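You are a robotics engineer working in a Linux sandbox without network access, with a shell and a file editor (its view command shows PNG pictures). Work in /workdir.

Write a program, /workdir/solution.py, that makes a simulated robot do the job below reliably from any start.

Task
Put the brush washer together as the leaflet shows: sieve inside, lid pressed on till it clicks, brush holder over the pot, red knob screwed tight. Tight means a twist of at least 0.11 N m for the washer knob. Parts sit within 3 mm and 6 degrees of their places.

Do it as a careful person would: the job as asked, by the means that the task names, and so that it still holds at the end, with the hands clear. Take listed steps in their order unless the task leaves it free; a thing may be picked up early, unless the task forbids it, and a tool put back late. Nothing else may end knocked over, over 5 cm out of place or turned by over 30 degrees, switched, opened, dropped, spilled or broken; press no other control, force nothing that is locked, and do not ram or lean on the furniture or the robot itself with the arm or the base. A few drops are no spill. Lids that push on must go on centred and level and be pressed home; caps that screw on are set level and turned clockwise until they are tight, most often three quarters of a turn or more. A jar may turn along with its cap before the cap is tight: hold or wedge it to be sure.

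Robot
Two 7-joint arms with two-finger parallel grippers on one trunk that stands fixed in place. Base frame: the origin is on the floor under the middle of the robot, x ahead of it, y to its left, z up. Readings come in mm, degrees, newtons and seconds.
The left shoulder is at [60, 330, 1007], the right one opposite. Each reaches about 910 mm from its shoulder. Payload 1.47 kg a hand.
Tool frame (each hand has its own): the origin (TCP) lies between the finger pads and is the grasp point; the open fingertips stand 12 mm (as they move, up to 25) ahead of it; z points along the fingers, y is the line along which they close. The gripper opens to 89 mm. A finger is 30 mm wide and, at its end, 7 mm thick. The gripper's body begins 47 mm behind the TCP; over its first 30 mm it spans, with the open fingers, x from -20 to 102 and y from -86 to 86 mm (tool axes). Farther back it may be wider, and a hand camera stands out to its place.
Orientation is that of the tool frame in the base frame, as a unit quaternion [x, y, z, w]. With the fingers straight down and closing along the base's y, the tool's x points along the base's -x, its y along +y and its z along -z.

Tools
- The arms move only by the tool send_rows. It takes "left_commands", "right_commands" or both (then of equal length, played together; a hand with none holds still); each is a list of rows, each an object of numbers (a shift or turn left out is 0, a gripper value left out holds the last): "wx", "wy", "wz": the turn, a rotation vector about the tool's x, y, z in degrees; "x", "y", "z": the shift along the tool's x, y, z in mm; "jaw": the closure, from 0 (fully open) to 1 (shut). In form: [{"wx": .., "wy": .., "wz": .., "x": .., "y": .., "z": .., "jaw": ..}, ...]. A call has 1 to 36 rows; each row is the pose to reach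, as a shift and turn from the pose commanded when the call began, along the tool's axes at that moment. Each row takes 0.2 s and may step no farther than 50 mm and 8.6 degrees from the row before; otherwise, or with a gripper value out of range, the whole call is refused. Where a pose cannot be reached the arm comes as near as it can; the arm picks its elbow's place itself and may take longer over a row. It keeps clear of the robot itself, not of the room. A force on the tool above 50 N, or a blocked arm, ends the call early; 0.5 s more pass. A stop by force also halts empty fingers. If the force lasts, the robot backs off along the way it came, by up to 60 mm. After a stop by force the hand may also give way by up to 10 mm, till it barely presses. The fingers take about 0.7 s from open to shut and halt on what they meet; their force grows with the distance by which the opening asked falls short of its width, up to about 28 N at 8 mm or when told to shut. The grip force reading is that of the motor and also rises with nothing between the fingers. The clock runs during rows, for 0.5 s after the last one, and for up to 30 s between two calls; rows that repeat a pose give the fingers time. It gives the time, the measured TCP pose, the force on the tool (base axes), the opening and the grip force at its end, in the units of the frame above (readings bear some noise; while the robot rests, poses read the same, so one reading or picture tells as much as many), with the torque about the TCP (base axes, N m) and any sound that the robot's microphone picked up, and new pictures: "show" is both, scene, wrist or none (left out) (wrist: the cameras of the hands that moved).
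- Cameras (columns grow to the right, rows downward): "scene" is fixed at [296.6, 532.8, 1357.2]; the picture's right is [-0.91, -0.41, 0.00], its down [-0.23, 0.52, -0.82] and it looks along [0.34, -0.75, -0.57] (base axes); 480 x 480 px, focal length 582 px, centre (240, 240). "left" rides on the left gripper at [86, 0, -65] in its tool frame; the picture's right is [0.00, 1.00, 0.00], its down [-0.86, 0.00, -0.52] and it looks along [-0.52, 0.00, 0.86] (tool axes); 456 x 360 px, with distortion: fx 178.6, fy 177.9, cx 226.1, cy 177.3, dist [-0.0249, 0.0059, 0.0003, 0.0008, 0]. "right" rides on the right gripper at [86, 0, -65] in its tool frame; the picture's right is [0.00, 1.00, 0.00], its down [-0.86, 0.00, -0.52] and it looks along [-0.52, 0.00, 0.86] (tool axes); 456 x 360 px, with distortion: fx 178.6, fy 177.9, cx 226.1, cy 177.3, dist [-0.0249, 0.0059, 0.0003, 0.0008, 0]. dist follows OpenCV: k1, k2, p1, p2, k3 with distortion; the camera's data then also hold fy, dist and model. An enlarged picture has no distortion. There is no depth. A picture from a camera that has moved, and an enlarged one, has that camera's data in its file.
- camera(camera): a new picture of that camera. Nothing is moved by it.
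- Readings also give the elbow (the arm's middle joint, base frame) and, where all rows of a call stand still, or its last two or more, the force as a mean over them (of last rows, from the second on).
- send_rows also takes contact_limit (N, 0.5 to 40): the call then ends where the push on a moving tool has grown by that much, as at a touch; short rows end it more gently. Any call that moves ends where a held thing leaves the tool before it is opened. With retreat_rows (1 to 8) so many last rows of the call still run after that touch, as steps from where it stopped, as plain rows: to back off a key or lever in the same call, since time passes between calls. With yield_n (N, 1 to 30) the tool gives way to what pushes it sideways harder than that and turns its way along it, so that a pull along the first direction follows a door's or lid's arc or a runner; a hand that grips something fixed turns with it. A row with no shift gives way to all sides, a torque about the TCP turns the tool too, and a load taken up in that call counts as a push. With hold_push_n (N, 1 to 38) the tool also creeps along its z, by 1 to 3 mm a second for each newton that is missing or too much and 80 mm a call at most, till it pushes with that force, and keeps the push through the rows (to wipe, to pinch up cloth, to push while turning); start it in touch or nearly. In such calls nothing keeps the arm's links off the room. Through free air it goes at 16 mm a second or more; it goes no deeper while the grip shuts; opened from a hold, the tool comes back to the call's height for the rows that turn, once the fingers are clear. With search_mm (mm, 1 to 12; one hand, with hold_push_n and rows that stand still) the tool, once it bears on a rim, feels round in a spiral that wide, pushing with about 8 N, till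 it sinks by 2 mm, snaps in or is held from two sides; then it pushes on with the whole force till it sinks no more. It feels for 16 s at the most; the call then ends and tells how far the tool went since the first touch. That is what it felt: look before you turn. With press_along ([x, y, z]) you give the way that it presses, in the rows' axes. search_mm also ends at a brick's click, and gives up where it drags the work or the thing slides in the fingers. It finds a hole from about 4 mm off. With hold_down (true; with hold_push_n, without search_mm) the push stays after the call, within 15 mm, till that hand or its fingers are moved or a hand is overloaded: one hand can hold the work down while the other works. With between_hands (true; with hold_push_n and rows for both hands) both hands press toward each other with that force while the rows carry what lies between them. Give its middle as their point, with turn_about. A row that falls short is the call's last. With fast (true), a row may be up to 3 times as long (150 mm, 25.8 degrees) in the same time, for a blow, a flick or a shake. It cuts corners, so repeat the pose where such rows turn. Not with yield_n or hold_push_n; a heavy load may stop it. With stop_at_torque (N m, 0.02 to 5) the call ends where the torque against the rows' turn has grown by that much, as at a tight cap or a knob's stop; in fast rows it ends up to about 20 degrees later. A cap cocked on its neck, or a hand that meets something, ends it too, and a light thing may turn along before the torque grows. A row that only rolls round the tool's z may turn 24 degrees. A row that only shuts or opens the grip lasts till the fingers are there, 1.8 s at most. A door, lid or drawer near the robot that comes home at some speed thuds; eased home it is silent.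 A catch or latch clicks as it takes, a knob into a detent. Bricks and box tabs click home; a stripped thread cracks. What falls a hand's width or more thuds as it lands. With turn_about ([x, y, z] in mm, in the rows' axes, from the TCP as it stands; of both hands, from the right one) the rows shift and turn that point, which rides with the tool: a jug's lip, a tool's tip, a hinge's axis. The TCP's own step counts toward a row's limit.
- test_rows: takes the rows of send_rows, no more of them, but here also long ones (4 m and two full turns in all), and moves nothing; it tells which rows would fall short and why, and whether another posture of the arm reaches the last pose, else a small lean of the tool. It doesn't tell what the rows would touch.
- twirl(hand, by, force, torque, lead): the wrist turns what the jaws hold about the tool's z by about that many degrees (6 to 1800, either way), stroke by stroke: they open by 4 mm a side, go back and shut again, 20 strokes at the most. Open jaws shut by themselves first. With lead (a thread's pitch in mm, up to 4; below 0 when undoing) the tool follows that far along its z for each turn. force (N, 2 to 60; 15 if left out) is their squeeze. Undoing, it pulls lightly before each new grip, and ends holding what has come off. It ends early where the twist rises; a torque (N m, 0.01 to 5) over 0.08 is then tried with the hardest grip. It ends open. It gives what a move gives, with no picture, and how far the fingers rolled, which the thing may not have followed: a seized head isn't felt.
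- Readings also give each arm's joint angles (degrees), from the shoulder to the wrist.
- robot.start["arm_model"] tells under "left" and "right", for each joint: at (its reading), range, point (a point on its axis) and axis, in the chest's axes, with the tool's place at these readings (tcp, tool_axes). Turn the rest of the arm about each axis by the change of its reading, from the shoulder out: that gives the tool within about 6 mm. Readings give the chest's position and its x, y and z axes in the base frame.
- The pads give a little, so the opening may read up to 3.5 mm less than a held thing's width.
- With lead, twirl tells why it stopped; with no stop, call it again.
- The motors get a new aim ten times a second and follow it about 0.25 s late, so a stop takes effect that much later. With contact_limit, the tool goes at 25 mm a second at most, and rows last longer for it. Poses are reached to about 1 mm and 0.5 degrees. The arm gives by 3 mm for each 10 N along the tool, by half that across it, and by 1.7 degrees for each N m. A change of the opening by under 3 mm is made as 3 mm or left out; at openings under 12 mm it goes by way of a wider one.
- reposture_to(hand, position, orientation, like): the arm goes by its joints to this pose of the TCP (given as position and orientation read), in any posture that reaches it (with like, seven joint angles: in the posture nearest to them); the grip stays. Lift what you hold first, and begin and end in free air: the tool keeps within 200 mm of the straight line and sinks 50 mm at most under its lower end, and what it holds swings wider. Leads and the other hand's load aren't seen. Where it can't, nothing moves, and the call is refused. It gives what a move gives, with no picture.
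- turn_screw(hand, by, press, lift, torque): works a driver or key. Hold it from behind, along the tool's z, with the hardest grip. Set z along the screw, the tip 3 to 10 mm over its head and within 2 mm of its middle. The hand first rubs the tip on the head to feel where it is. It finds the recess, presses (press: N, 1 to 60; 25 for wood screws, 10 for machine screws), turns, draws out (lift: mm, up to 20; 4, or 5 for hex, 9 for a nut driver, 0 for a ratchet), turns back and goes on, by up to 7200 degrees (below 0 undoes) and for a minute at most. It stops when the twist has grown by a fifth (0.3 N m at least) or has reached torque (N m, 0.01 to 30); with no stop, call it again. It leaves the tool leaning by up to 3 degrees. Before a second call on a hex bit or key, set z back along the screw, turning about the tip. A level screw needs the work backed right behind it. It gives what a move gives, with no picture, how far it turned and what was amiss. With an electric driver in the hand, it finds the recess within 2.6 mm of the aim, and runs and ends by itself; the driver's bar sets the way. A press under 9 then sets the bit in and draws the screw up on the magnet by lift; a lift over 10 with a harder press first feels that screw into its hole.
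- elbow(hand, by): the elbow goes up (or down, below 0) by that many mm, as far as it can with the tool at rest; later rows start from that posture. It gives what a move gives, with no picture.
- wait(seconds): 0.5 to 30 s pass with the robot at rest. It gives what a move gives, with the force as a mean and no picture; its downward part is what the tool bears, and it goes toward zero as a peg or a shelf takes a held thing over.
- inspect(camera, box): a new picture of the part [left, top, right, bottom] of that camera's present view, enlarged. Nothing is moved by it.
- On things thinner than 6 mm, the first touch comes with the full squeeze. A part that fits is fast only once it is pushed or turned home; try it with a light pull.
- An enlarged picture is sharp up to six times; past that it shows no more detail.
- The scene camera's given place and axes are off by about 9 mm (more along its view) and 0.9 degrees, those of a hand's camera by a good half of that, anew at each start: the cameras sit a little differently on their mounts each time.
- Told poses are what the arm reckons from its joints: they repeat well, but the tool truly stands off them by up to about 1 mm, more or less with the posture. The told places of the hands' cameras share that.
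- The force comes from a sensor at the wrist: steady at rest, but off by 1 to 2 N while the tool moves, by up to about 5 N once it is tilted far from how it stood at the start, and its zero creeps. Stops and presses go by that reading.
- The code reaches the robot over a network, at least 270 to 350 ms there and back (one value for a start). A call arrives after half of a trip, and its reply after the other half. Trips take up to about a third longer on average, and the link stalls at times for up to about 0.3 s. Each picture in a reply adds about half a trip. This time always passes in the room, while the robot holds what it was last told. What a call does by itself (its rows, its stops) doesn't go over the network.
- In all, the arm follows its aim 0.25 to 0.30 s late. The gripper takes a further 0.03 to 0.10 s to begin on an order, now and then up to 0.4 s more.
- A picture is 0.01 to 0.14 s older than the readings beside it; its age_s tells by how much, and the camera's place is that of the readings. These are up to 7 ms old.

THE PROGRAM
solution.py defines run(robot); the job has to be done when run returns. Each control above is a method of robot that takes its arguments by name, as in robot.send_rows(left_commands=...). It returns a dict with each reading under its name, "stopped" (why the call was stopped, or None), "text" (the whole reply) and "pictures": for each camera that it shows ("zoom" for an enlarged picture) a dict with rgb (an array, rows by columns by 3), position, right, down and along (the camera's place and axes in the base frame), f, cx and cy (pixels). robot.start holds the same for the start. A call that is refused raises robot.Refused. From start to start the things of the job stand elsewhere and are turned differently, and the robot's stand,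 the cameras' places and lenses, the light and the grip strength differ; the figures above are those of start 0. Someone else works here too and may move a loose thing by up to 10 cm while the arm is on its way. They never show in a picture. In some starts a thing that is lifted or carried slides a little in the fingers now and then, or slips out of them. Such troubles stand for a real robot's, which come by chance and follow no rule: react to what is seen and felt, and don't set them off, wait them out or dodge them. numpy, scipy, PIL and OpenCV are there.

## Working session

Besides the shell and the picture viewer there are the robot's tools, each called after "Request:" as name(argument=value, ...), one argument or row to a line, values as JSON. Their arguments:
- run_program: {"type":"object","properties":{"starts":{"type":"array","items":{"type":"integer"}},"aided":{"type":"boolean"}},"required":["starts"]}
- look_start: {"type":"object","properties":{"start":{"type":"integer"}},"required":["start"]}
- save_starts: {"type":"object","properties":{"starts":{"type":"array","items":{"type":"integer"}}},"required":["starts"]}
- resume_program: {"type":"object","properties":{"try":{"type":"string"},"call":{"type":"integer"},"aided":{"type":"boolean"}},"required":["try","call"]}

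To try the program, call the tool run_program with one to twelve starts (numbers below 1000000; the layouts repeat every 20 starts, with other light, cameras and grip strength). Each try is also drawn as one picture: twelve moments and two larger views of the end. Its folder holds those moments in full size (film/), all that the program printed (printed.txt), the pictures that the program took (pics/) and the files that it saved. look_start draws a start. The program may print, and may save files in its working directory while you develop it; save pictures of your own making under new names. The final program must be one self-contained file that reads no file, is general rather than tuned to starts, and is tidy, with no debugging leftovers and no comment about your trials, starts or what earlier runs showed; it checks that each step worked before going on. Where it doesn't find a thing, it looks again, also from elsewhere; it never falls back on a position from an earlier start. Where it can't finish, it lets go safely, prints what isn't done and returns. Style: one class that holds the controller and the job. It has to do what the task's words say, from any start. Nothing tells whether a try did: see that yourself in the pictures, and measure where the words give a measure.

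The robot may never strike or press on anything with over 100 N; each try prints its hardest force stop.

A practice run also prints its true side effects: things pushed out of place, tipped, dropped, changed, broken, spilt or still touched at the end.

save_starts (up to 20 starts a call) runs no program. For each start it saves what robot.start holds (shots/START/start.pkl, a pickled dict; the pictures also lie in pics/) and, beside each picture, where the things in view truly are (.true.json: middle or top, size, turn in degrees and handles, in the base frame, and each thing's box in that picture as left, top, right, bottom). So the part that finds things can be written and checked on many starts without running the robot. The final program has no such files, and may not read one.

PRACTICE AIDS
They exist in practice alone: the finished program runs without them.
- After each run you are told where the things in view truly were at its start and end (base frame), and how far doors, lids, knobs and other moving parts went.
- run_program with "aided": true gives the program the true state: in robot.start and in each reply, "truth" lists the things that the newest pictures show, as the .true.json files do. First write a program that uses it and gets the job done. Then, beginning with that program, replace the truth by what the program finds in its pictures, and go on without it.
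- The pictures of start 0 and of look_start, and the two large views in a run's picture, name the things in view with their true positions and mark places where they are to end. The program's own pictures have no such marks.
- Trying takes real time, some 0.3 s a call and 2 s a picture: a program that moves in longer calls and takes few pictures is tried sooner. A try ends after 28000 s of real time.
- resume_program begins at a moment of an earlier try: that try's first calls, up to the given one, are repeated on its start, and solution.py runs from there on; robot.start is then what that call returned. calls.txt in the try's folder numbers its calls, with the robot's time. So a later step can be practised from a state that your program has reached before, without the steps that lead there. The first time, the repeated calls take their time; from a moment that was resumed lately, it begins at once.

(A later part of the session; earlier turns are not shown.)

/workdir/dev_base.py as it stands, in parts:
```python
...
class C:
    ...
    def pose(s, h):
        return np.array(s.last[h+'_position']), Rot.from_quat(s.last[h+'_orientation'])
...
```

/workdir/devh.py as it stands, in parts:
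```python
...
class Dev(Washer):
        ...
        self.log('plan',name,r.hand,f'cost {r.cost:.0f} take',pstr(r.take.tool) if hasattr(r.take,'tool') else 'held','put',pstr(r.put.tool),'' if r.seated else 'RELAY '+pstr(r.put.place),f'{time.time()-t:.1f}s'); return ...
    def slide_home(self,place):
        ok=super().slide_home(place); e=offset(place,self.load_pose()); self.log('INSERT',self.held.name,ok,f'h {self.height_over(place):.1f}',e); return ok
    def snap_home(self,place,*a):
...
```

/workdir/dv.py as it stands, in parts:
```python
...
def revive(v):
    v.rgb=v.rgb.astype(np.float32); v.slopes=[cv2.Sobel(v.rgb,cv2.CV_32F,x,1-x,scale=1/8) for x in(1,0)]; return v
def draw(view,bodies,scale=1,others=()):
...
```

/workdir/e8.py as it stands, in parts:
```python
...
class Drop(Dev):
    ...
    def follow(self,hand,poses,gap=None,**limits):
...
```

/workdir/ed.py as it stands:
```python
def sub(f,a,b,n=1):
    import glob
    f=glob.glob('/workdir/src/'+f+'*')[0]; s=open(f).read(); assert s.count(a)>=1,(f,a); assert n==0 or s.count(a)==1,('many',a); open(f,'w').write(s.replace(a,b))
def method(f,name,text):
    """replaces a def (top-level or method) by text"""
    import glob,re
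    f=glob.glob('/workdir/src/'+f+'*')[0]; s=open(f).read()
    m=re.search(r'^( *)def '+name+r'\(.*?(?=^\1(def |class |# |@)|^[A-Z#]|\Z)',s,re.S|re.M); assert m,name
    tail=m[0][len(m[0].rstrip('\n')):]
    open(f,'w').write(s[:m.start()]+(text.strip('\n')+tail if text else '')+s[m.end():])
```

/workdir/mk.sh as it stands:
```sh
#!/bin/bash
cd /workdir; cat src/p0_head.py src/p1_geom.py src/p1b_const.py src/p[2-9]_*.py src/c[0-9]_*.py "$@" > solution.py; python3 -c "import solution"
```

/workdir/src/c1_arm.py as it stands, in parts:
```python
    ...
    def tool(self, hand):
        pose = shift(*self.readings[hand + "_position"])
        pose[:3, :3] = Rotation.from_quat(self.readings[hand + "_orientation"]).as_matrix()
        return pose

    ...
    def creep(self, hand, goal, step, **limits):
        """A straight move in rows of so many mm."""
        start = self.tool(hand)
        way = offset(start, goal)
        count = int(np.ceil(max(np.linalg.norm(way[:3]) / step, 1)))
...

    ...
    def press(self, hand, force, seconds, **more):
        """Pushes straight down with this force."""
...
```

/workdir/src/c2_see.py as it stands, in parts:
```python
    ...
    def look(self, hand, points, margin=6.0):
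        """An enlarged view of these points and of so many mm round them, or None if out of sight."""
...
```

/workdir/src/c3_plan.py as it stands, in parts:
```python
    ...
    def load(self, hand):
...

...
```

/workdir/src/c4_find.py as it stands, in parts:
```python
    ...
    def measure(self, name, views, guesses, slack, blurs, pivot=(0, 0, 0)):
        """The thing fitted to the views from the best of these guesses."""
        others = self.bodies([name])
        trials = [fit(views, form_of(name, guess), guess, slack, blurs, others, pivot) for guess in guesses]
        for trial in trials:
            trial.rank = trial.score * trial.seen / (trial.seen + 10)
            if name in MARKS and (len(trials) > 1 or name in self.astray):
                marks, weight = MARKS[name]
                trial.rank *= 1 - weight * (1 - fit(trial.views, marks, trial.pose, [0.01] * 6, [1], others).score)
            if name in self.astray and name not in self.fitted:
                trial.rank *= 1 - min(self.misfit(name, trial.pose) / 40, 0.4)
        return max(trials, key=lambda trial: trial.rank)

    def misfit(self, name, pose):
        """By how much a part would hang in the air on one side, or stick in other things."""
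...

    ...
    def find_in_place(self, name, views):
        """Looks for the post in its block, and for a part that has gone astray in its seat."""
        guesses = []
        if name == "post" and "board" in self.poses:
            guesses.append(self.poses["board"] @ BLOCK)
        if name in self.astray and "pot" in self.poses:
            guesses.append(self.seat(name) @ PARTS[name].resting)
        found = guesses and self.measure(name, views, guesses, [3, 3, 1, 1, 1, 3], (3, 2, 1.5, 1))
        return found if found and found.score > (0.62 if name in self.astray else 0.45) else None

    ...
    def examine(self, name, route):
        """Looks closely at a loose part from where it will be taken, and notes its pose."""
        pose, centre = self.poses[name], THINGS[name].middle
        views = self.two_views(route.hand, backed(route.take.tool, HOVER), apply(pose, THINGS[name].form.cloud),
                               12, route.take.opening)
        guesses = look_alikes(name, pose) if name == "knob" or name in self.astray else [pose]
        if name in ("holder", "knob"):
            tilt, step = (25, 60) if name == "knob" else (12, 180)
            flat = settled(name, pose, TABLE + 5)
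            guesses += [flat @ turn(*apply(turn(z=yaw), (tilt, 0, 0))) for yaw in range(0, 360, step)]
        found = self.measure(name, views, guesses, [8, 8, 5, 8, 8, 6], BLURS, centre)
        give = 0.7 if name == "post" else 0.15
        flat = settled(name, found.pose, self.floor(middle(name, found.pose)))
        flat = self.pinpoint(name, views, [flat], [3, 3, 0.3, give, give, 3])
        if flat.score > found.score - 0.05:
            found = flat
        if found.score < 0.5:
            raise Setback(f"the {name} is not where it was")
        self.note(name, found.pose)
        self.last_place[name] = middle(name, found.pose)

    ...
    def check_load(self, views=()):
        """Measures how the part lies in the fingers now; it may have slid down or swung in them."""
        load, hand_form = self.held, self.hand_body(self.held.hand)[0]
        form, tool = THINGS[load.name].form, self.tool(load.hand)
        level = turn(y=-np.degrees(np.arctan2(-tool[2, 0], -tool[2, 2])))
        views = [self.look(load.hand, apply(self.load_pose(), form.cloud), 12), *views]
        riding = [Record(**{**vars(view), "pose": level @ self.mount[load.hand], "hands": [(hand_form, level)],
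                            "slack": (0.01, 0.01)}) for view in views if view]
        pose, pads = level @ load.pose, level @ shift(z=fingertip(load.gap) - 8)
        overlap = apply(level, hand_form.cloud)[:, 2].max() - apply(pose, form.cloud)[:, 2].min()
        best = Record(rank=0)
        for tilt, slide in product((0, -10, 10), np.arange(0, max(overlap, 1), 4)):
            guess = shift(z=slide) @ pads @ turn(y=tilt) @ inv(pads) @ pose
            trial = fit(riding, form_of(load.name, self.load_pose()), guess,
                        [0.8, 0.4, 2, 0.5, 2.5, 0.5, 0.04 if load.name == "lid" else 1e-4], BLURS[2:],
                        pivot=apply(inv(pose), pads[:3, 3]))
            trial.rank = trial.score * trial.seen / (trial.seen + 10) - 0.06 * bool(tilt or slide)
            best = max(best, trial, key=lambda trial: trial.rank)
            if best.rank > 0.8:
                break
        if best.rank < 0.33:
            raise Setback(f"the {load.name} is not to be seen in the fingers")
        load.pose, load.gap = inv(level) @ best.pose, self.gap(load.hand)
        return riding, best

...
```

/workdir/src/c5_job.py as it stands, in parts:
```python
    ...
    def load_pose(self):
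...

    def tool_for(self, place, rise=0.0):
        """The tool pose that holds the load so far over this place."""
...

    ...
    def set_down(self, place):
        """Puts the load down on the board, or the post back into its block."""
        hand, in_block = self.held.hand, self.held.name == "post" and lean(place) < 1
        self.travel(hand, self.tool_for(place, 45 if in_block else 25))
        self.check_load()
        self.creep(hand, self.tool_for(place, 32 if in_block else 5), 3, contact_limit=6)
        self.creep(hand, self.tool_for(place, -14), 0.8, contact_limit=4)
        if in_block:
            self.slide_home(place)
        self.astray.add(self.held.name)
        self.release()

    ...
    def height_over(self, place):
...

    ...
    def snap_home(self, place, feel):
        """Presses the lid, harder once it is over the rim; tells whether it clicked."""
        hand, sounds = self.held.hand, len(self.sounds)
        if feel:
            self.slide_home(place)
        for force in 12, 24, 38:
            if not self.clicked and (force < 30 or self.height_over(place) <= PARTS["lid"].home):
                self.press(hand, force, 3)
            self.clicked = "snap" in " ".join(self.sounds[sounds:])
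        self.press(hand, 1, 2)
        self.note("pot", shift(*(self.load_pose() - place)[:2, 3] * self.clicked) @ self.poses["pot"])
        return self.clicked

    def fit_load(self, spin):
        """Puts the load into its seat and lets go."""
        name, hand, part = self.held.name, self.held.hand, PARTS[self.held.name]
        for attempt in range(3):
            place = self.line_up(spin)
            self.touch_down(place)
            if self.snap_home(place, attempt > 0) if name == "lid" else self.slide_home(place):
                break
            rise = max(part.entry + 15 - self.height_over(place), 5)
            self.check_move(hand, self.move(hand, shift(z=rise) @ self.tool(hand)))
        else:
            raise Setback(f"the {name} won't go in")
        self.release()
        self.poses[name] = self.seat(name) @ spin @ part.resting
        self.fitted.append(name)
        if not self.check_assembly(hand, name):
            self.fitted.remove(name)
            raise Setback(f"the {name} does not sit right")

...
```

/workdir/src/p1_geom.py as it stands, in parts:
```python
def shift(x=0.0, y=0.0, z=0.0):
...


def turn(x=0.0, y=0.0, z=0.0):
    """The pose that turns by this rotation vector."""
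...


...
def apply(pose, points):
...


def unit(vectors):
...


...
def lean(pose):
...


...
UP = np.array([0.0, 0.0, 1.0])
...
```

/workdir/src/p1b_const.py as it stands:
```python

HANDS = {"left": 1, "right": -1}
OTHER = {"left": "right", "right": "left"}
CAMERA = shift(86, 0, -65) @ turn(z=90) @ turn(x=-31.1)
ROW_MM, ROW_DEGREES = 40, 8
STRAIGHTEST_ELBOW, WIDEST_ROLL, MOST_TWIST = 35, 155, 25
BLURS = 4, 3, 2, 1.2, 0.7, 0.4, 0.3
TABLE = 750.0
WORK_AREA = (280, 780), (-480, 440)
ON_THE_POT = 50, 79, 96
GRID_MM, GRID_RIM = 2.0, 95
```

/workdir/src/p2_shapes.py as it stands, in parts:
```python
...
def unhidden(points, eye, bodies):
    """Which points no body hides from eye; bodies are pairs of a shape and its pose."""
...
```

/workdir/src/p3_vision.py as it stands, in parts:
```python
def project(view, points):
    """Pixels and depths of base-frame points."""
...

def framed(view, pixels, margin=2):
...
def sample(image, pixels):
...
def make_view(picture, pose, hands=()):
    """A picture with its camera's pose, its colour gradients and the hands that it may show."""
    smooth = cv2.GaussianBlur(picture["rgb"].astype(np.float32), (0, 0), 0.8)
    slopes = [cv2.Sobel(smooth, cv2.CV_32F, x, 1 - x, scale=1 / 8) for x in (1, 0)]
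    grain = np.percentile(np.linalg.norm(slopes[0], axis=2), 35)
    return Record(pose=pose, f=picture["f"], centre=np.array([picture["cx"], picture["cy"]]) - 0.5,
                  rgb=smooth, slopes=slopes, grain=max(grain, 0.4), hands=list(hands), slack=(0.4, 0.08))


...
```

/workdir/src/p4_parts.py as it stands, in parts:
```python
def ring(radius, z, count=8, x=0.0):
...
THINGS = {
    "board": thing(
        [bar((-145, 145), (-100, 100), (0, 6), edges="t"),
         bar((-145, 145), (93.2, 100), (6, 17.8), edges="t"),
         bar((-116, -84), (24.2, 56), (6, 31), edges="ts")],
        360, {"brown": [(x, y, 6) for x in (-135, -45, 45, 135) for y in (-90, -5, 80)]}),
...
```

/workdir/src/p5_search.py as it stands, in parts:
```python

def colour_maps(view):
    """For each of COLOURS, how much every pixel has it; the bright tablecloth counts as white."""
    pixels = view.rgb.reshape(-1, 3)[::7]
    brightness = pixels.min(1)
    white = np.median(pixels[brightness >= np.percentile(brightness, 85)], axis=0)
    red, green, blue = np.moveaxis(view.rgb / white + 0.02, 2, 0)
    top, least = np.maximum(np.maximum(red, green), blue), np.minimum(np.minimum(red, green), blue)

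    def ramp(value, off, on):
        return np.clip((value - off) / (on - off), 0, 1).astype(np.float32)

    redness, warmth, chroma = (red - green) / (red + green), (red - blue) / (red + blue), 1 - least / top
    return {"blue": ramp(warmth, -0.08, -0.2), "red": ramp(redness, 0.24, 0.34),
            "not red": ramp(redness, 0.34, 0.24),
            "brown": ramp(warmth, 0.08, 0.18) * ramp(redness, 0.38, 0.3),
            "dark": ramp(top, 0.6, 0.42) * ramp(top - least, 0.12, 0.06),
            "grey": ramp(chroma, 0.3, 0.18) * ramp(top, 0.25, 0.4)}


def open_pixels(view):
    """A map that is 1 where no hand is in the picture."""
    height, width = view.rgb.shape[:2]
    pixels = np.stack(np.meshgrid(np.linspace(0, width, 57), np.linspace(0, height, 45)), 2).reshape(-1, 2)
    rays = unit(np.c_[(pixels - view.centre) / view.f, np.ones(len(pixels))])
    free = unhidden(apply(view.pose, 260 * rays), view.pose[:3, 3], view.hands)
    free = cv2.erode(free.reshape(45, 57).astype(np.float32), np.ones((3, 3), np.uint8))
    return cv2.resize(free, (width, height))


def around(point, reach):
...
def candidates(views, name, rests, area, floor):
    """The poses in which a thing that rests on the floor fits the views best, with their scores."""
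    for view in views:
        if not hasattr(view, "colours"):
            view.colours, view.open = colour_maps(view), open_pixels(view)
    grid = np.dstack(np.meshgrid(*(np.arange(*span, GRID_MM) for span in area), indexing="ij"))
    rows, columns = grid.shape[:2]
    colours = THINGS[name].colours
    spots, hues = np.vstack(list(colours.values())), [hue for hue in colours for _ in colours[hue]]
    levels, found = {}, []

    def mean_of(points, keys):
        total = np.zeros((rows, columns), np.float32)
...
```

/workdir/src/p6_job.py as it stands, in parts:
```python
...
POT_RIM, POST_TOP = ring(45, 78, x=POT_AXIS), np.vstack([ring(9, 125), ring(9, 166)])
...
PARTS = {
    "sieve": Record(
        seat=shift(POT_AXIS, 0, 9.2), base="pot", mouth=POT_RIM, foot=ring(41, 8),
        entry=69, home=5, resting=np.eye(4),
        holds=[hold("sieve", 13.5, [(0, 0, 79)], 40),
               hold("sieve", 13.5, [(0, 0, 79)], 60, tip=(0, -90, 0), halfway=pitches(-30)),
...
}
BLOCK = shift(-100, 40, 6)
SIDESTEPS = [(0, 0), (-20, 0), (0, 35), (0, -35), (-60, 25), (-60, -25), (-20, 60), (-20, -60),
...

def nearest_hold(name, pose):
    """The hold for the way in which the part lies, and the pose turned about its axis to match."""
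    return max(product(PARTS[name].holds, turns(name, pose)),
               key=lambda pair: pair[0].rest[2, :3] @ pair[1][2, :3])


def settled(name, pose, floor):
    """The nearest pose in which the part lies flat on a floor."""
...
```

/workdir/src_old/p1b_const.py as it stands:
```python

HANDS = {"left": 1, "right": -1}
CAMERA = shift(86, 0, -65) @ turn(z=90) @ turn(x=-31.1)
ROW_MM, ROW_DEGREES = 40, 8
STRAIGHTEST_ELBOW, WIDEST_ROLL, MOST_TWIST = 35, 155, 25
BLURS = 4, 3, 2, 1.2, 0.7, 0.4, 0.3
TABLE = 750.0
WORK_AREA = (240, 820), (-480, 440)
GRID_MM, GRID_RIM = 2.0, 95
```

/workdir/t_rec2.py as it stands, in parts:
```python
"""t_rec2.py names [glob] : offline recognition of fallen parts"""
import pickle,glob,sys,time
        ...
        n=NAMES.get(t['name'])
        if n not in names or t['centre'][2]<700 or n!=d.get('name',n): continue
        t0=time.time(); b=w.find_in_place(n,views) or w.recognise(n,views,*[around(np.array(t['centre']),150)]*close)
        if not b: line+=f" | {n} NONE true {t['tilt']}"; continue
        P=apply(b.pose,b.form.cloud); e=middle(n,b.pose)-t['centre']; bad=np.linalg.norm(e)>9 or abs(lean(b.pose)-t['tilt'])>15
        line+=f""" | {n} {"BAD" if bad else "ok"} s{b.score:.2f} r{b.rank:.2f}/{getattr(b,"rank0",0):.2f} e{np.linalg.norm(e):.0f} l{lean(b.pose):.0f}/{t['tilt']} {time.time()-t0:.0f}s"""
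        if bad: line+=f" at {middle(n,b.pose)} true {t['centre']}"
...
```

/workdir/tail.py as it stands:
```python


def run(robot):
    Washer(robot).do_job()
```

```bash
cd /workdir; python3 - <<'E'
from ed import *
sub('p5','''def open_pixels(view):''','''def tint(views, name, pose, others):
    """How well the views show the thing's colours where it would have them."""
    shares = []
    for view, (hue, spots) in product(views, THINGS[name].colours.items()):
        places = apply(pose, spots)
        pixels = project(view, places)[0]
        keep = framed(view, pixels) & unhidden(places, view.pose[:3, 3], [*others, *view.hands])
        shares += list(sample(view.colours[hue], pixels[None])[0, keep])
    return np.mean(shares) if shares else 0.0


def open_pixels(view):''')
sub('p5','''def colour_maps(view):
    """For each of COLOURS, how much every pixel has it; the bright tablecloth counts as white."""
    pixels = view.rgb.reshape(-1, 3)[::7]''','''def colour_maps(rgb):
    """For each colour, how much every pixel has it; the bright tablecloth counts as white."""
    pixels = rgb.reshape(-1, 3)[::7]''')
sub('p5','np.moveaxis(view.rgb / white','np.moveaxis(rgb / white')
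sub('p5','''        if not hasattr(view, "colours"):
            view.colours, view.open = colour_maps(view), open_pixels(view)''','''        if view.open is None:
            view.open = open_pixels(view)''')
sub('p3','''rgb=smooth, slopes=slopes, grain=max(grain, 0.4), hands=list(hands), slack=(0.4, 0.08))''','''rgb=smooth, slopes=slopes, grain=max(grain, 0.4), colours=colour_maps(smooth),
                  hands=list(hands), open=None, slack=(0.4, 0.08))''')
sub('c4','''                trial.rank *= 1 - min(self.misfit(name, trial.pose) / 40, 0.4)
''','''                trial.rank *= 1 - min(self.misfit(name, trial.pose) / 40, 0.4)
                trial.tint = tint(trial.views, name, trial.pose, others)
                trial.rank *= min(trial.tint / 0.6, 1)
''')
sub('p6','''def nearest_hold(''','''def leanings(pose, tilt, count):
    """The pose, and so many round it that lean by tilt."""
    return [pose, *(pose @ turn(*way) for way in ring(tilt, 0, count))]


def nearest_hold(''')
sub('c4','''            guesses.append(self.poses["board"] @ BLOCK)''','''            guesses += leanings(self.poses["board"] @ BLOCK, 4.5, 8 * (name in self.astray))''')
sub('c4','''        if name in ("holder", "knob"):
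            tilt, step = (25, 60) if name == "knob" else (12, 180)
            flat = settled(name, pose, TABLE + 5)
            guesses += [flat @ turn(*apply(turn(z=yaw), (tilt, 0, 0))) for yaw in range(0, 360, step)]
''','''        if name in LEANS:
            guesses += leanings(settled(name, pose, TABLE + 5), *LEANS[name])
''')
sub('p6','BLOCK = shift','LEANS = {"post": (4, 8), "holder": (12, 4), "knob": (25, 6)}\nBLOCK = shift')
sub('c5','''        if in_block:
            self.slide_home(place)
        self.astray.add(self.held.name)
''','''        if not (in_block and self.slide_home(place, 25)):
            self.astray.add(self.held.name)
''')
method('c5','slide_home','''
    def slide_home(self, place, entry):
        """Feels round where the load has caught, entry over its place; tells whether it is home.

        A post held aslant would swing in the fingers if rubbed about, so it is tried step by step
        along the line of sight, in which the camera tells its place least well.
        """
        hand, home = self.held.hand, PARTS[self.held.name].home
        if self.held.name == "post" and lean(self.tool(hand)) < 145:
            ahead = unit(np.cross(UP, self.tool(hand)[:3, 1]))
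            for step in 1.7, -1.7, 3.4, -3.4, 5.1, -5.1:
                if self.height_over(place) > entry - 3:
                    aim = shift(*step * ahead) @ place
                    self.follow(hand, [shift(z=5) @ self.tool(hand), self.tool_for(aim, entry + 6)])
                    self.creep(hand, self.tool_for(aim, entry - 10), 1.2, contact_limit=4)
        if self.height_over(place) > max(entry - 6, home):
            self.press(hand, 8, 0.4, search_mm=3.5)
        if home < self.height_over(place) < entry - 5:
            self.press(hand, 10, 4, yield_n=2)
        return self.height_over(place) <= home
''')
sub('c5','''        if feel:
            self.slide_home(place)''','''        if feel:
            self.slide_home(place, PARTS["lid"].entry)''')
sub('c5','else self.slide_home(place):','else self.slide_home(place, part.entry):')
sub('c4','''        views = [self.look(load.hand, apply(self.load_pose(), form.cloud), 12), *views]
''','''        views = [self.look(load.hand, apply(self.load_pose(), form.cloud), 12), *views]
        if load.name == "post" and load.name in self.astray:
            views.append(self.look(load.hand, apply(self.load_pose(), POST_TOP)))
''')
E
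sed -i 's/    def slide_home(self,place):/    def slide_home(self,place,*a):/; s/ok=super().slide_home(place);/ok=super().slide_home(place,*a);/' devh.py
python3 - <<'E'
s=open('dv.py').read()
s=s.replace("for x in(1,0)]; return v","for x in(1,0)]; v.colours=colour_maps(v.rgb); v.open=None; return v")
open('dv.py','w').write(s)
s=open('t_rec2.py').read()
s=s.replace('/{getattr(b,"rank0",0):.2f}','/t{getattr(b,"tint",0):.2f}').replace("if n not in names or t['centre'][2]<700 or","if n not in names or (t['centre'][2]<700 and 'name' not in d) or").replace("*[around(np.array(t['centre']),150)]*close)","*[around(np.array(t['centre']) if t['centre'][2]>700 else views[0].pose[:3,3],150),.4]*close)")
open('t_rec2.py','w').write(s)
E
./mk.sh tail.py;  python3 t_rec2.py post 'runs/025_start100/rec[23]*' 'runs/025_start107/rec[01]*' 'runs/023_start13/rec*' > /tmp/a & python3 t_rec2.py sieve,lid,holder,knob 'runs/024_start10[124]/rec*' 'runs/021_start[349]/survey0.pkl'; wait; cat /tmp/a
```

```text
024_s101/rec037_sieve | sieve ok s0.87 r0.85/t0.95 e1 l20/20 8s
024_s101/rec042_sieve | sieve ok s0.87 r0.85/t1.00 e1 l20/20 4s
024_s101/rec096_lid | lid ok s0.96 r0.95/t1.00 e1 l7/6 8s
024_s101/rec101_lid | lid ok s0.95 r0.93/t1.00 e0 l6/6 4s
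024_s102/rec025_sieve | sieve ok s0.81 r0.80/t0.92 e2 l0/0 8s
024_s102/rec030_sieve | sieve ok s0.87 r0.85/t1.00 e1 l0/0 2s
024_s102/rec057_sieve | sieve BAD s0.45 r0.38/t0.97 e158 l51/5 7s at [ 447.3 -200.3  877.6] true [357.0, -99.0, 797.0]
024_s102/rec062_sieve | sieve NONE true 5
024_s102/rec074_sieve | sieve ok s0.93 r0.92/t1.00 e2 l5/5 7s
024_s102/rec079_sieve | sieve ok s0.87 r0.84/t0.94 e1 l5/5 4s
024_s102/rec131_lid | lid ok s0.90 r0.89/t1.00 e3 l6/6 8s
024_s102/rec136_lid | lid ok s0.93 r0.91/t1.00 e1 l6/6 4s
024_s102/rec245_holder | holder ok s0.96 r0.78/t1.00 e1 l1/0 9s
024_s102/rec250_holder | holder ok s0.97 r0.81/t1.00 e2 l3/0 3s
024_s104/rec028_sieve | sieve ok s0.85 r0.83/t1.00 e1 l0/0 7s
024_s104/rec033_sieve | sieve ok s0.85 r0.83/t1.00 e1 l0/0 2s
024_s104/rec058_sieve | sieve ok s0.88 r0.83/t1.00 e1 l0/0 7s
024_s104/rec063_sieve | sieve ok s0.91 r0.86/t0.94 e1 l0/0 4s
024_s104/rec121_lid | lid ok s0.89 r0.88/t1.00 e1 l1/1 7s
024_s104/rec126_lid | lid ok s0.97 r0.95/t1.00 e1 l1/1 3s
021_s3/survey0 | sieve ok s0.82 r0.81/t0.99 e2 l5/5 6s | holder ok s0.89 r0.76/t1.00 e1 l1/0 9s | lid ok s0.92 r0.91/t1.00 e2 l5/5 6s | knob ok s0.84 r0.82/t1.00 e4 l180/180 3s
021_s4/survey0 | sieve ok s0.67 r0.66/t1.00 e2 l7/7 6s | holder BAD s0.64 r0.44/t1.00 e12 l2/90 9s at [ 546.1 -194.1  754.1] true [550.0, -193.0, 765.0] | lid ok s0.72 r0.72/t0.91 e2 l0/0 6s | knob ok s0.44 r0.43/t0.92 e5 l50/50 3s
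021_s9/survey0 | sieve ok s0.77 r0.75/t1.00 e1 l0/0 6s | holder ok s0.91 r0.68/t1.00 e2 l4/0 8s | lid ok s0.89 r0.88/t1.00 e2 l35/35 6s | knob BAD s0.77 r0.74/t0.95 e4 l13/180 3s at [511.5 182.9 758.8] true [511.0, 184.0, 763.0]
025_s100/rec284_post | post ok s0.84 r0.58/t0.56 e1 l4/5 0s
025_s100/rec298_post | post ok s0.81 r0.19/t0.46 e2 l5/5 1s
025_s100/rec303_post | post ok s0.96 r0.53/t0.44 e1 l4/5 0s
025_s100/rec322_post | post ok s0.84 r0.46/t0.46 e0 l5/5 0s
025_s100/rec326_post | post ok s0.87 r0.62/t0.70 e2 l5/5 0s
025_s107/rec096_post | post BAD s0.53 r0.36/t1.00 e810 l97/90 13s at [343.2 -21.6 759.3] true [163.0, 215.0, 6.0]
025_s107/rec101_post | post NONE true 90
025_s107/rec105_post | post NONE true 90
025_s107/rec126_post | post BAD s0.60 r0.40/t0.74 e875 l98/90 14s at [583.   74.9 760.5] true [163.0, 215.0, 6.0]
025_s107/rec132_post | post NONE true 90
025_s107/rec141_post | post BAD s0.63 r0.34/t1.00 e1032 l71/90 11s at [ 608.4 -318.1  769. ] true [163.0, 215.0, 6.0]
025_s107/rec146_post | post NONE true 90
025_s107/rec150_post | post BAD s0.60 r0.42/t0.67 e893 l84/90 3s at [578.    1.5 766.8] true [163.0, 215.0, 6.0]
025_s107/rec154_post | post NONE true 90
025_s107/rec176_post | post BAD s0.54 r0.36/t1.00 e808 l96/90 14s at [343.3 -22.  756.7] true [163.0, 215.0, 6.0]
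025_s107/rec181_post | post NONE true 90
025_s107/rec185_post | post NONE true 90
025_s107/rec195_post | post BAD s0.51 r0.29/t0.65 e889 l84/90 13s at [574.9  60.9 779.1] true [163.0, 215.0, 6.0]
023_s13/rec095_post | post NONE true 93
023_s13/rec101_post | post ok s0.50 r0.32/t1.00 e4 l97/93 10s
023_s13/rec107_post | post ok s0.58 r0.38/t1.00 e5 l90/93 11s
023_s13/rec113_post | post NONE true 93
023_s13/rec119_post | post ok s0.60 r0.39/t1.00 e5 l94/93 11s
023_s13/rec124_post | post ok s0.83 r0.65/t1.00 e3 l94/93 5s
023_s13/rec174_post | post ok s0.59 r0.45/t1.00 e4 l92/91 11s
023_s13/rec179_post | post ok s0.87 r0.77/t1.00 e2 l92/91 6s
```

```bash
cd /workdir && ls && cat mk.sh && wc -l src/* solution.py && ls runs | tail -20
```

```text
an1.py
ba.py
ba2.py
ba3.py
ba_cam.pkl
ba_tool.pkl
dev_base.py
devh.py
dv.py
e1.py
e2.py
e3.py
e4.py
e5.py
e6.py
e7.py
e8.py
e9.py
ed.py
exp1.py
exp2.py
exp3.py
lg.sh
mk.sh
mont.py
pics
runs
shots
sm.py
solution.py
src
src_old
st.py
start0
t_dbg.py
t_fall.py
t_held.py
t_k.py
t_knob.py
t_knob2.py
t_lay.py
t_lid.py
t_lid2.py
t_p.py
t_plan.py
t_rec.py
t_rec2.py
t_search.py
t_search2.py
t_slide.py
tail.py
v
#!/bin/bash
cd /workdir; cat src/p0_head.py src/p1_geom.py src/p1b_const.py src/p[2-9]_*.py src/c[0-9]_*.py "$@" > solution.py; python3 -c "import solution"
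    19 src/c0_init.py
   117 src/c1_arm.py
    43 src/c2_see.py
   212 src/c3_plan.py
   249 src/c4_find.py
   271 src/c5_job.py
    13 src/p0_head.py
    66 src/p1_geom.py
    11 src/p1b_const.py
   125 src/p2_shapes.py
   121 src/p3_vision.py
   117 src/p4_parts.py
   111 src/p5_search.py
   124 src/p6_job.py
  1603 solution.py
  3202 total
021_start13
021_start15
021_start18
021_start3
021_start4
021_start9
022_start11
023_start13
023_start15
023_start3
023_start8
024_start100
024_start101
024_start102
024_start104
025_start100
025_start101
025_start105
025_start107
026_start100
```

```bash
cd /workdir && cat src/p0_head.py src/p1_geom.py src/p1b_const.py src/p2_shapes.py src/p3_vision.py
```

```text
"""Assembles the brush washer: sieve, lid, post, brush holder and knob.

Poses are 4 x 4 matrices in the base frame; lengths are in mm and angles in degrees.
"""
from contextlib import suppress
from functools import lru_cache
from itertools import chain, product
from types import SimpleNamespace as Record

import cv2
import numpy as np
from scipy.spatial.transform import Rotation


def shift(x=0.0, y=0.0, z=0.0):
    pose = np.eye(4)
    pose[:3, 3] = x, y, z
    return pose


def turn(x=0.0, y=0.0, z=0.0):
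    """The pose that turns by this rotation vector."""
    pose = np.eye(4)
    pose[:3, :3] = cv2.Rodrigues(np.radians([x, y, z]))[0]
    return pose


def inv(pose):
    back = np.eye(4)
    back[:3, :3] = pose[:3, :3].T
    back[:3, 3] = -pose[:3, 3] @ pose[:3, :3]
    return back


def apply(pose, points):
    return np.asarray(points, float) @ pose[:3, :3].T + pose[:3, 3]


def unit(vectors):
    return vectors / np.maximum(np.linalg.norm(vectors, axis=-1, keepdims=True), 1e-9)


def rotvec(pose):
    return Rotation.from_matrix(pose[:3, :3]).as_rotvec(degrees=True)


def nudged(pose, step):
    """The pose shifted by step[:3] and turned about its origin by step[3:], in base axes."""
    moved = turn(*step[3:]) @ pose
    moved[:3, 3] = pose[:3, 3] + step[:3]
    return moved


def offset(start, end):
    """The step for which nudged(start, step) is end."""
    return np.r_[end[:3, 3] - start[:3, 3], rotvec(end @ inv(start))]


def swing(start, end):
    """The shortest turn from one direction to another, as a rotation vector."""
    axis = np.cross(start, end)
    return unit(axis) * np.degrees(np.arctan2(np.linalg.norm(axis), np.dot(start, end)))


def heading(pose):
    return np.degrees(np.arctan2(pose[1, 0], pose[0, 0]))


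def lean(pose):
    return np.degrees(np.arccos(np.clip(pose[2, 2], -1, 1)))


def wrap(angle, period=360):
    return (angle + period / 2) % period - period / 2


UP = np.array([0.0, 0.0, 1.0])
DOWN = turn(y=180)
CORNERS = np.array([[1, 1], [1, -1], [-1, 1], [-1, -1]])

HANDS = {"left": 1, "right": -1}
OTHER = {"left": "right", "right": "left"}
CAMERA = shift(86, 0, -65) @ turn(z=90) @ turn(x=-31.1)
ROW_MM, ROW_DEGREES = 40, 8
STRAIGHTEST_ELBOW, WIDEST_ROLL, MOST_TWIST = 35, 155, 25
BLURS = 4, 3, 2, 1.2, 0.7, 0.4, 0.3
TABLE = 750.0
WORK_AREA = (280, 780), (-480, 440)
ON_THE_POT = 50, 79, 96
GRID_MM, GRID_RIM = 2.0, 95


def bar(x, y, z, corner=0.0, hollow=False, edges="tbs"):
    """An upright prism over these ranges; edges names what shows: top, bottom, sides."""
    low, high = np.array([x, y, z], float).T
    return Record(middle=(low + high) / 2, half=(high - low) / 2, corner=corner,
                  hollow=hollow, edges=edges)


def square(side, z, x=0.0, **more):
    return bar((x - side / 2, x + side / 2), (-side / 2, side / 2), z, **more)


def disc(radius, z, x=0.0, y=0.0, **more):
    return bar((x - radius, x + radius), (y - radius, y + radius), z, corner=radius, **more)


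def outline(prism, spacing):
    """Points round a prism at its middle height, and the outline's directions there."""
    core = prism.half[:2] - prism.corner
    points, ways = [], []
    for quarter in range(4):
        frame = turn(z=90 * quarter)[:3, :3]
        out, along = core[quarter % 2], core[1 - quarter % 2]
        count = int(np.ceil(2 * along / spacing - 1e-6))
        span = max(along - 0.6, 0.0)
        for at in (np.arange(count) + 0.5) / max(count, 1) * 2 - 1:
            points.append(frame @ (out + prism.corner, at * span, 0))
            ways.append(frame[:, 1])
        count = int(np.ceil(prism.corner * np.pi / 2 / spacing)) if prism.corner > core.min() / 4 else 0
        for at in (np.arange(count) + 0.5) / max(count, 1) * np.pi / 2:
            cos, sin = np.cos(at), np.sin(at)
            points.append(frame @ (out + prism.corner * cos, along + prism.corner * sin, 0))
            ways.append(frame @ (-sin, cos, 0))
    return np.array(points) + prism.middle, np.array(ways)


def shape(*prisms):
    """A rigid shape, with points on its level edges and a cloud of points on its skin."""
    points, ways, cloud = [np.zeros((0, 3))], [np.zeros((0, 3))], []
    for prism in prisms:
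        ring, along = outline(prism, np.clip(prism.half[:2].sum() / 18, 1.2, 8))
        for edge, side in ("t", 1), ("b", -1):
            if edge in prism.edges:
                points.append(ring + side * prism.half[2] * UP)
                ways.append(along)
        if not prism.hollow:
            ring = outline(prism, 9)[0]
            if not prism.corner:
                ring = np.vstack([ring, prism.middle + np.c_[CORNERS, np.zeros(4)] * prism.half])
            for height in np.linspace(-1, 1, 2 + int(prism.half[2] / 5)):
                cloud.append(ring + height * prism.half[2] * UP)
    solids, cloud = [prism for prism in prisms if not prism.hollow], np.vstack(cloud)
    return Record(prisms=prisms, points=np.vstack(points), ways=np.vstack(ways),
                  cloud=cloud, low=cloud.min(0), high=cloud.max(0),
                  middles=np.array([p.middle for p in solids]),
                  cores=np.array([p.half - (p.corner, p.corner, 0) for p in solids]),
                  corners=np.array([p.corner for p in solids]))


def lying(form, pose):
    """A shape turned as in pose, lying on z = 0 with its middle over the origin."""
    cloud = apply(pose, form.cloud)
    return shift(*-apply(pose, (form.low + form.high) / 2)[:2], -cloud[:, 2].min()) @ pose


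def distance(form, points):
    """The signed distance of points from a shape, in the shape's frame; holes count as filled."""
    beyond = np.abs(points[..., None, :] - form.middles) - form.cores
    x, y, z = beyond[..., 0], beyond[..., 1], beyond[..., 2]
    flat = np.hypot(np.maximum(x, 0), np.maximum(y, 0)) + np.minimum(np.maximum(x, y), 0) - form.corners
    each = np.hypot(np.maximum(flat, 0), np.maximum(z, 0)) + np.minimum(np.maximum(flat, z), 0)
    return each.min(-1)


def edges(form, eye):
    """Points and directions of a shape's level edges and of its sides as seen from eye."""
    points, ways = [form.points], [form.ways]
    for prism in form.prisms:
        if "s" not in prism.edges:
            continue
        count = int(np.clip(prism.half[2] / 0.8, 3, 30))
        heights = ((np.arange(count) + 0.5) / count * 2 - 1) * (prism.half[2] - 0.6)
        pivots = prism.middle[:2] + CORNERS * (prism.half[:2] - prism.corner)
        rays = pivots - eye[:2]
        ranges = np.linalg.norm(rays, axis=1)
        if np.all(np.abs(eye[:2] - prism.middle[:2]) < prism.half[:2] + 2):
            continue
        ahead = np.arctan2(*(prism.middle[:2] - eye[:2])[::-1])
        bearings = (np.arctan2(rays[:, 1], rays[:, 0]) - ahead + np.pi) % (2 * np.pi) - np.pi
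        for side in 1, -1:
            grazing = bearings + side * np.arcsin(np.minimum(prism.corner / ranges, 1))
            outer = np.argmax(side * grazing)
            angle = ahead + grazing[outer]
            foot = pivots[outer] + side * prism.corner * np.array([-np.sin(angle), np.cos(angle)])
            points.append(np.c_[np.tile(foot, (count, 1)), prism.middle[2] + heights])
            ways.append(np.tile(UP, (count, 1)))
    return np.vstack(points), np.vstack(ways)


def unhidden(points, eye, bodies):
    """Which points no body hides from eye; bodies are pairs of a shape and its pose."""
    rays = unit(eye - points)
    ranges = np.linalg.norm(eye - points, axis=1) - 45
    free = np.ones(len(points), bool)
    for form, pose in bodies:
        starts, ways = apply(inv(pose), points), rays @ pose[:3, :3]
        gone = np.full(len(points), 0.4)
        going = np.flatnonzero(free)
        while len(going):
            gap = distance(form, starts[going] + gone[going, None] * ways[going])
            free[going[gap < -0.1]] = False
            gone[going] += np.maximum(gap, 0.5 + 0.06 * gone[going])
            going = going[free[going] & (gone[going] < ranges[going])]
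    return free


def separation(first, second, enough=30.0):
    """The least distance between two bodies, as far as it is under enough."""
    least = enough
    for (form, pose), (other, place) in (first, second), (second, first):
        points = apply(inv(pose) @ place, other.cloud)
        near = np.all((points > form.low - enough) & (points < form.high + enough), axis=1)
        least = distance(form, points[near]).min(initial=least)
    return least


def project(view, points):
    """Pixels and depths of base-frame points."""
    local = apply(inv(view.pose), points)
    depths = np.maximum(local[..., 2], 1.0)
    return local[..., :2] / depths[..., None] * view.f + view.centre, depths


def framed(view, pixels, margin=2):
    return np.all((pixels > margin) & (pixels < np.array(view.rgb.shape[1::-1]) - 1 - margin), axis=-1)


def sample(image, pixels):
    return cv2.remap(image, pixels.astype(np.float32), None, cv2.INTER_LINEAR,
                     borderMode=cv2.BORDER_REPLICATE)


def make_view(picture, pose, hands=()):
    """A picture with its camera's pose, its colour gradients and the hands that it may show."""
    smooth = cv2.GaussianBlur(picture["rgb"].astype(np.float32), (0, 0), 0.8)
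    slopes = [cv2.Sobel(smooth, cv2.CV_32F, x, 1 - x, scale=1 / 8) for x in (1, 0)]
    grain = np.percentile(np.linalg.norm(slopes[0], axis=2), 35)
    return Record(pose=pose, f=picture["f"], centre=np.array([picture["cx"], picture["cy"]]) - 0.5,
                  rgb=smooth, slopes=slopes, grain=max(grain, 0.4), colours=colour_maps(smooth),
                  hands=list(hands), open=None, slack=(0.4, 0.08))


def visible_edges(view, form, pose, others):
    """The shape's edge points that the view shows, and their directions."""
    eye = view.pose[:3, 3]
    points, ways = edges(form, apply(inv(pose), eye))
    places = apply(pose, points)
    keep = framed(view, project(view, places)[0])
    keep &= np.abs(np.sum(unit(places - eye) * (ways @ pose[:3, :3].T), axis=1)) < 0.97
    keep[keep] = unhidden(places[keep], eye, [(form, pose), *others, *view.hands])
    return points[keep], ways[keep]


def match_edges(view, places, ways, reach):
    """Looks across projected edges; gives pixels, normals, and offsets and weights of edges found."""
    pixels = project(view, places)[0]
    along = unit(project(view, places + 0.1 * ways)[0] - pixels)
    normals = along[:, ::-1] * (1, -1)
    steps = np.arange(-reach - 1, reach + 2)
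    grid = pixels[:, None] + steps[:, None] * normals[:, None]
    right, down = (sum(sample(slope, grid + side * along[:, None]) for side in (-1.5, 0, 1.5)) / 3
                   for slope in view.slopes)
    across, astray = (np.linalg.norm(right * way[:, :1, None] + down * way[:, 1:, None], axis=2)
                      for way in (normals, along))
    before, here, after = across[:, :-2], across[:, 1:-1], across[:, 2:]
    strength = np.maximum(here - 2 * astray[:, 1:-1] - view.grain, 0)
    strength *= (here > before) & (here >= after) & framed(view, grid[:, 1:-1], 1)
    offsets = steps[1:-1] + 0.5 * (after - before) / np.maximum(2 * here - before - after, 1e-6)
    weights = strength / (strength + 3 * view.grain + 0.15 * strength.max(1, keepdims=True))
    best = np.argsort(-weights, axis=1)[:, :5]
    return (pixels, normals, np.take_along_axis(offsets, best, 1),
            np.take_along_axis(weights, best, 1))


def pulls(gaps, weights, blur):
    """How far each edge point is drawn by the edges near it, and how firmly."""
    shares = weights * np.exp(-0.5 * np.minimum(gaps / blur, 20) ** 2)
    total = shares.sum(1)
    return (shares * gaps).sum(1) / (total + 1e-9), total / (total + 0.15) * shares.max(1) ** 0.5


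def pixel_slopes(view, places, normals, origin):
    """How pixels move along their normals as the places are nudged about origin."""
    local = apply(inv(view.pose), places)
    sideways = np.c_[normals, -np.sum(normals * local[:, :2], axis=1) / local[:, 2]]
    slopes = sideways * (view.f / local[:, 2:]) @ view.pose[:3, :3].T
    return np.c_[slopes, np.radians(np.cross(places - origin, slopes))]


def fit(views, form, pose, slack, blurs, others=(), pivot=(0, 0, 0)):
    """Moves a shape till its edges lie on those in the views; the views give a little too.

    slack is how far it may well shift (mm), turn about the pivot in it (degrees) and stretch along
    y (a share). blurs are the distances (mm) over which edges attract, round by round. The score
    is the share of the edges that were found.
    """
    views = [Record(**vars(view)) for view in views]
    body, stretch = Record(pose=pose @ shift(*pivot)), 0.0
    movers = [*views, body]
    anchors = [mover.pose for mover in movers]
    prior = np.concatenate([*(np.repeat(view.slack, 3) for view in views), [*slack, 1e-6][:7]]) ** -2.0

    def placed(points):
        return (points - pivot) @ body.pose[:3, :3].T * (1, 1 + stretch, 1) + body.pose[:3, 3]

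    for blur in blurs:
        matches = []
        for v, view in enumerate(views):
            points, ways = visible_edges(view, form, body.pose @ inv(shift(*pivot)), others)
            if len(points) >= 8:
                width = max(blur * view.f / np.median(project(view, placed(points))[1]), 0.8)
                found = match_edges(view, placed(points), ways @ body.pose[:3, :3].T, int(2.5 * width + 3))
                matches.append((v, points, width, *found))
        for _ in range(3):
            normal = np.diag(prior)
            wanted = prior * np.concatenate([*(offset(m.pose, a) for m, a in zip(movers, anchors)), [-stretch]])
            for v, points, width, pixels, normals, offsets, weights in matches:
                view, places, origin = views[v], placed(points), body.pose[:3, 3]
                moved = np.sum((project(view, places)[0] - pixels) * normals, axis=1)
                gaps, trust = pulls(offsets - moved[:, None], weights, width)
                trust *= min(1, 100 / len(points)) / width ** 2
                own = pixel_slopes(view, places, normals, origin)
                slopes = np.c_[-pixel_slopes(view, places, normals, view.pose[:3, 3]), own,
                               own[:, 1] * (places[:, 1] - origin[1])]
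                index = np.r_[6 * v:6 * v + 6, -7:0]
                normal[np.ix_(index, index)] += slopes.T * trust @ slopes
                wanted[index] += slopes.T @ (trust * gaps)
            steps = np.linalg.solve(normal, wanted)
            stretch += steps[-1]
            for mover, step in zip(movers, steps[:-1].reshape(-1, 6)):
                mover.pose = nudged(mover.pose, step)
    hits = [(weights * (np.abs(offsets) < width + 0.4)).max(1) > 0.25
            for _, _, width, _, _, offsets, weights in matches]
    return Record(form=form, pose=body.pose @ inv(shift(*pivot)), views=views, stretch=stretch,
                  seen=sum(map(len, hits)), score=np.concatenate(hits).mean() if hits else 0.0)
```

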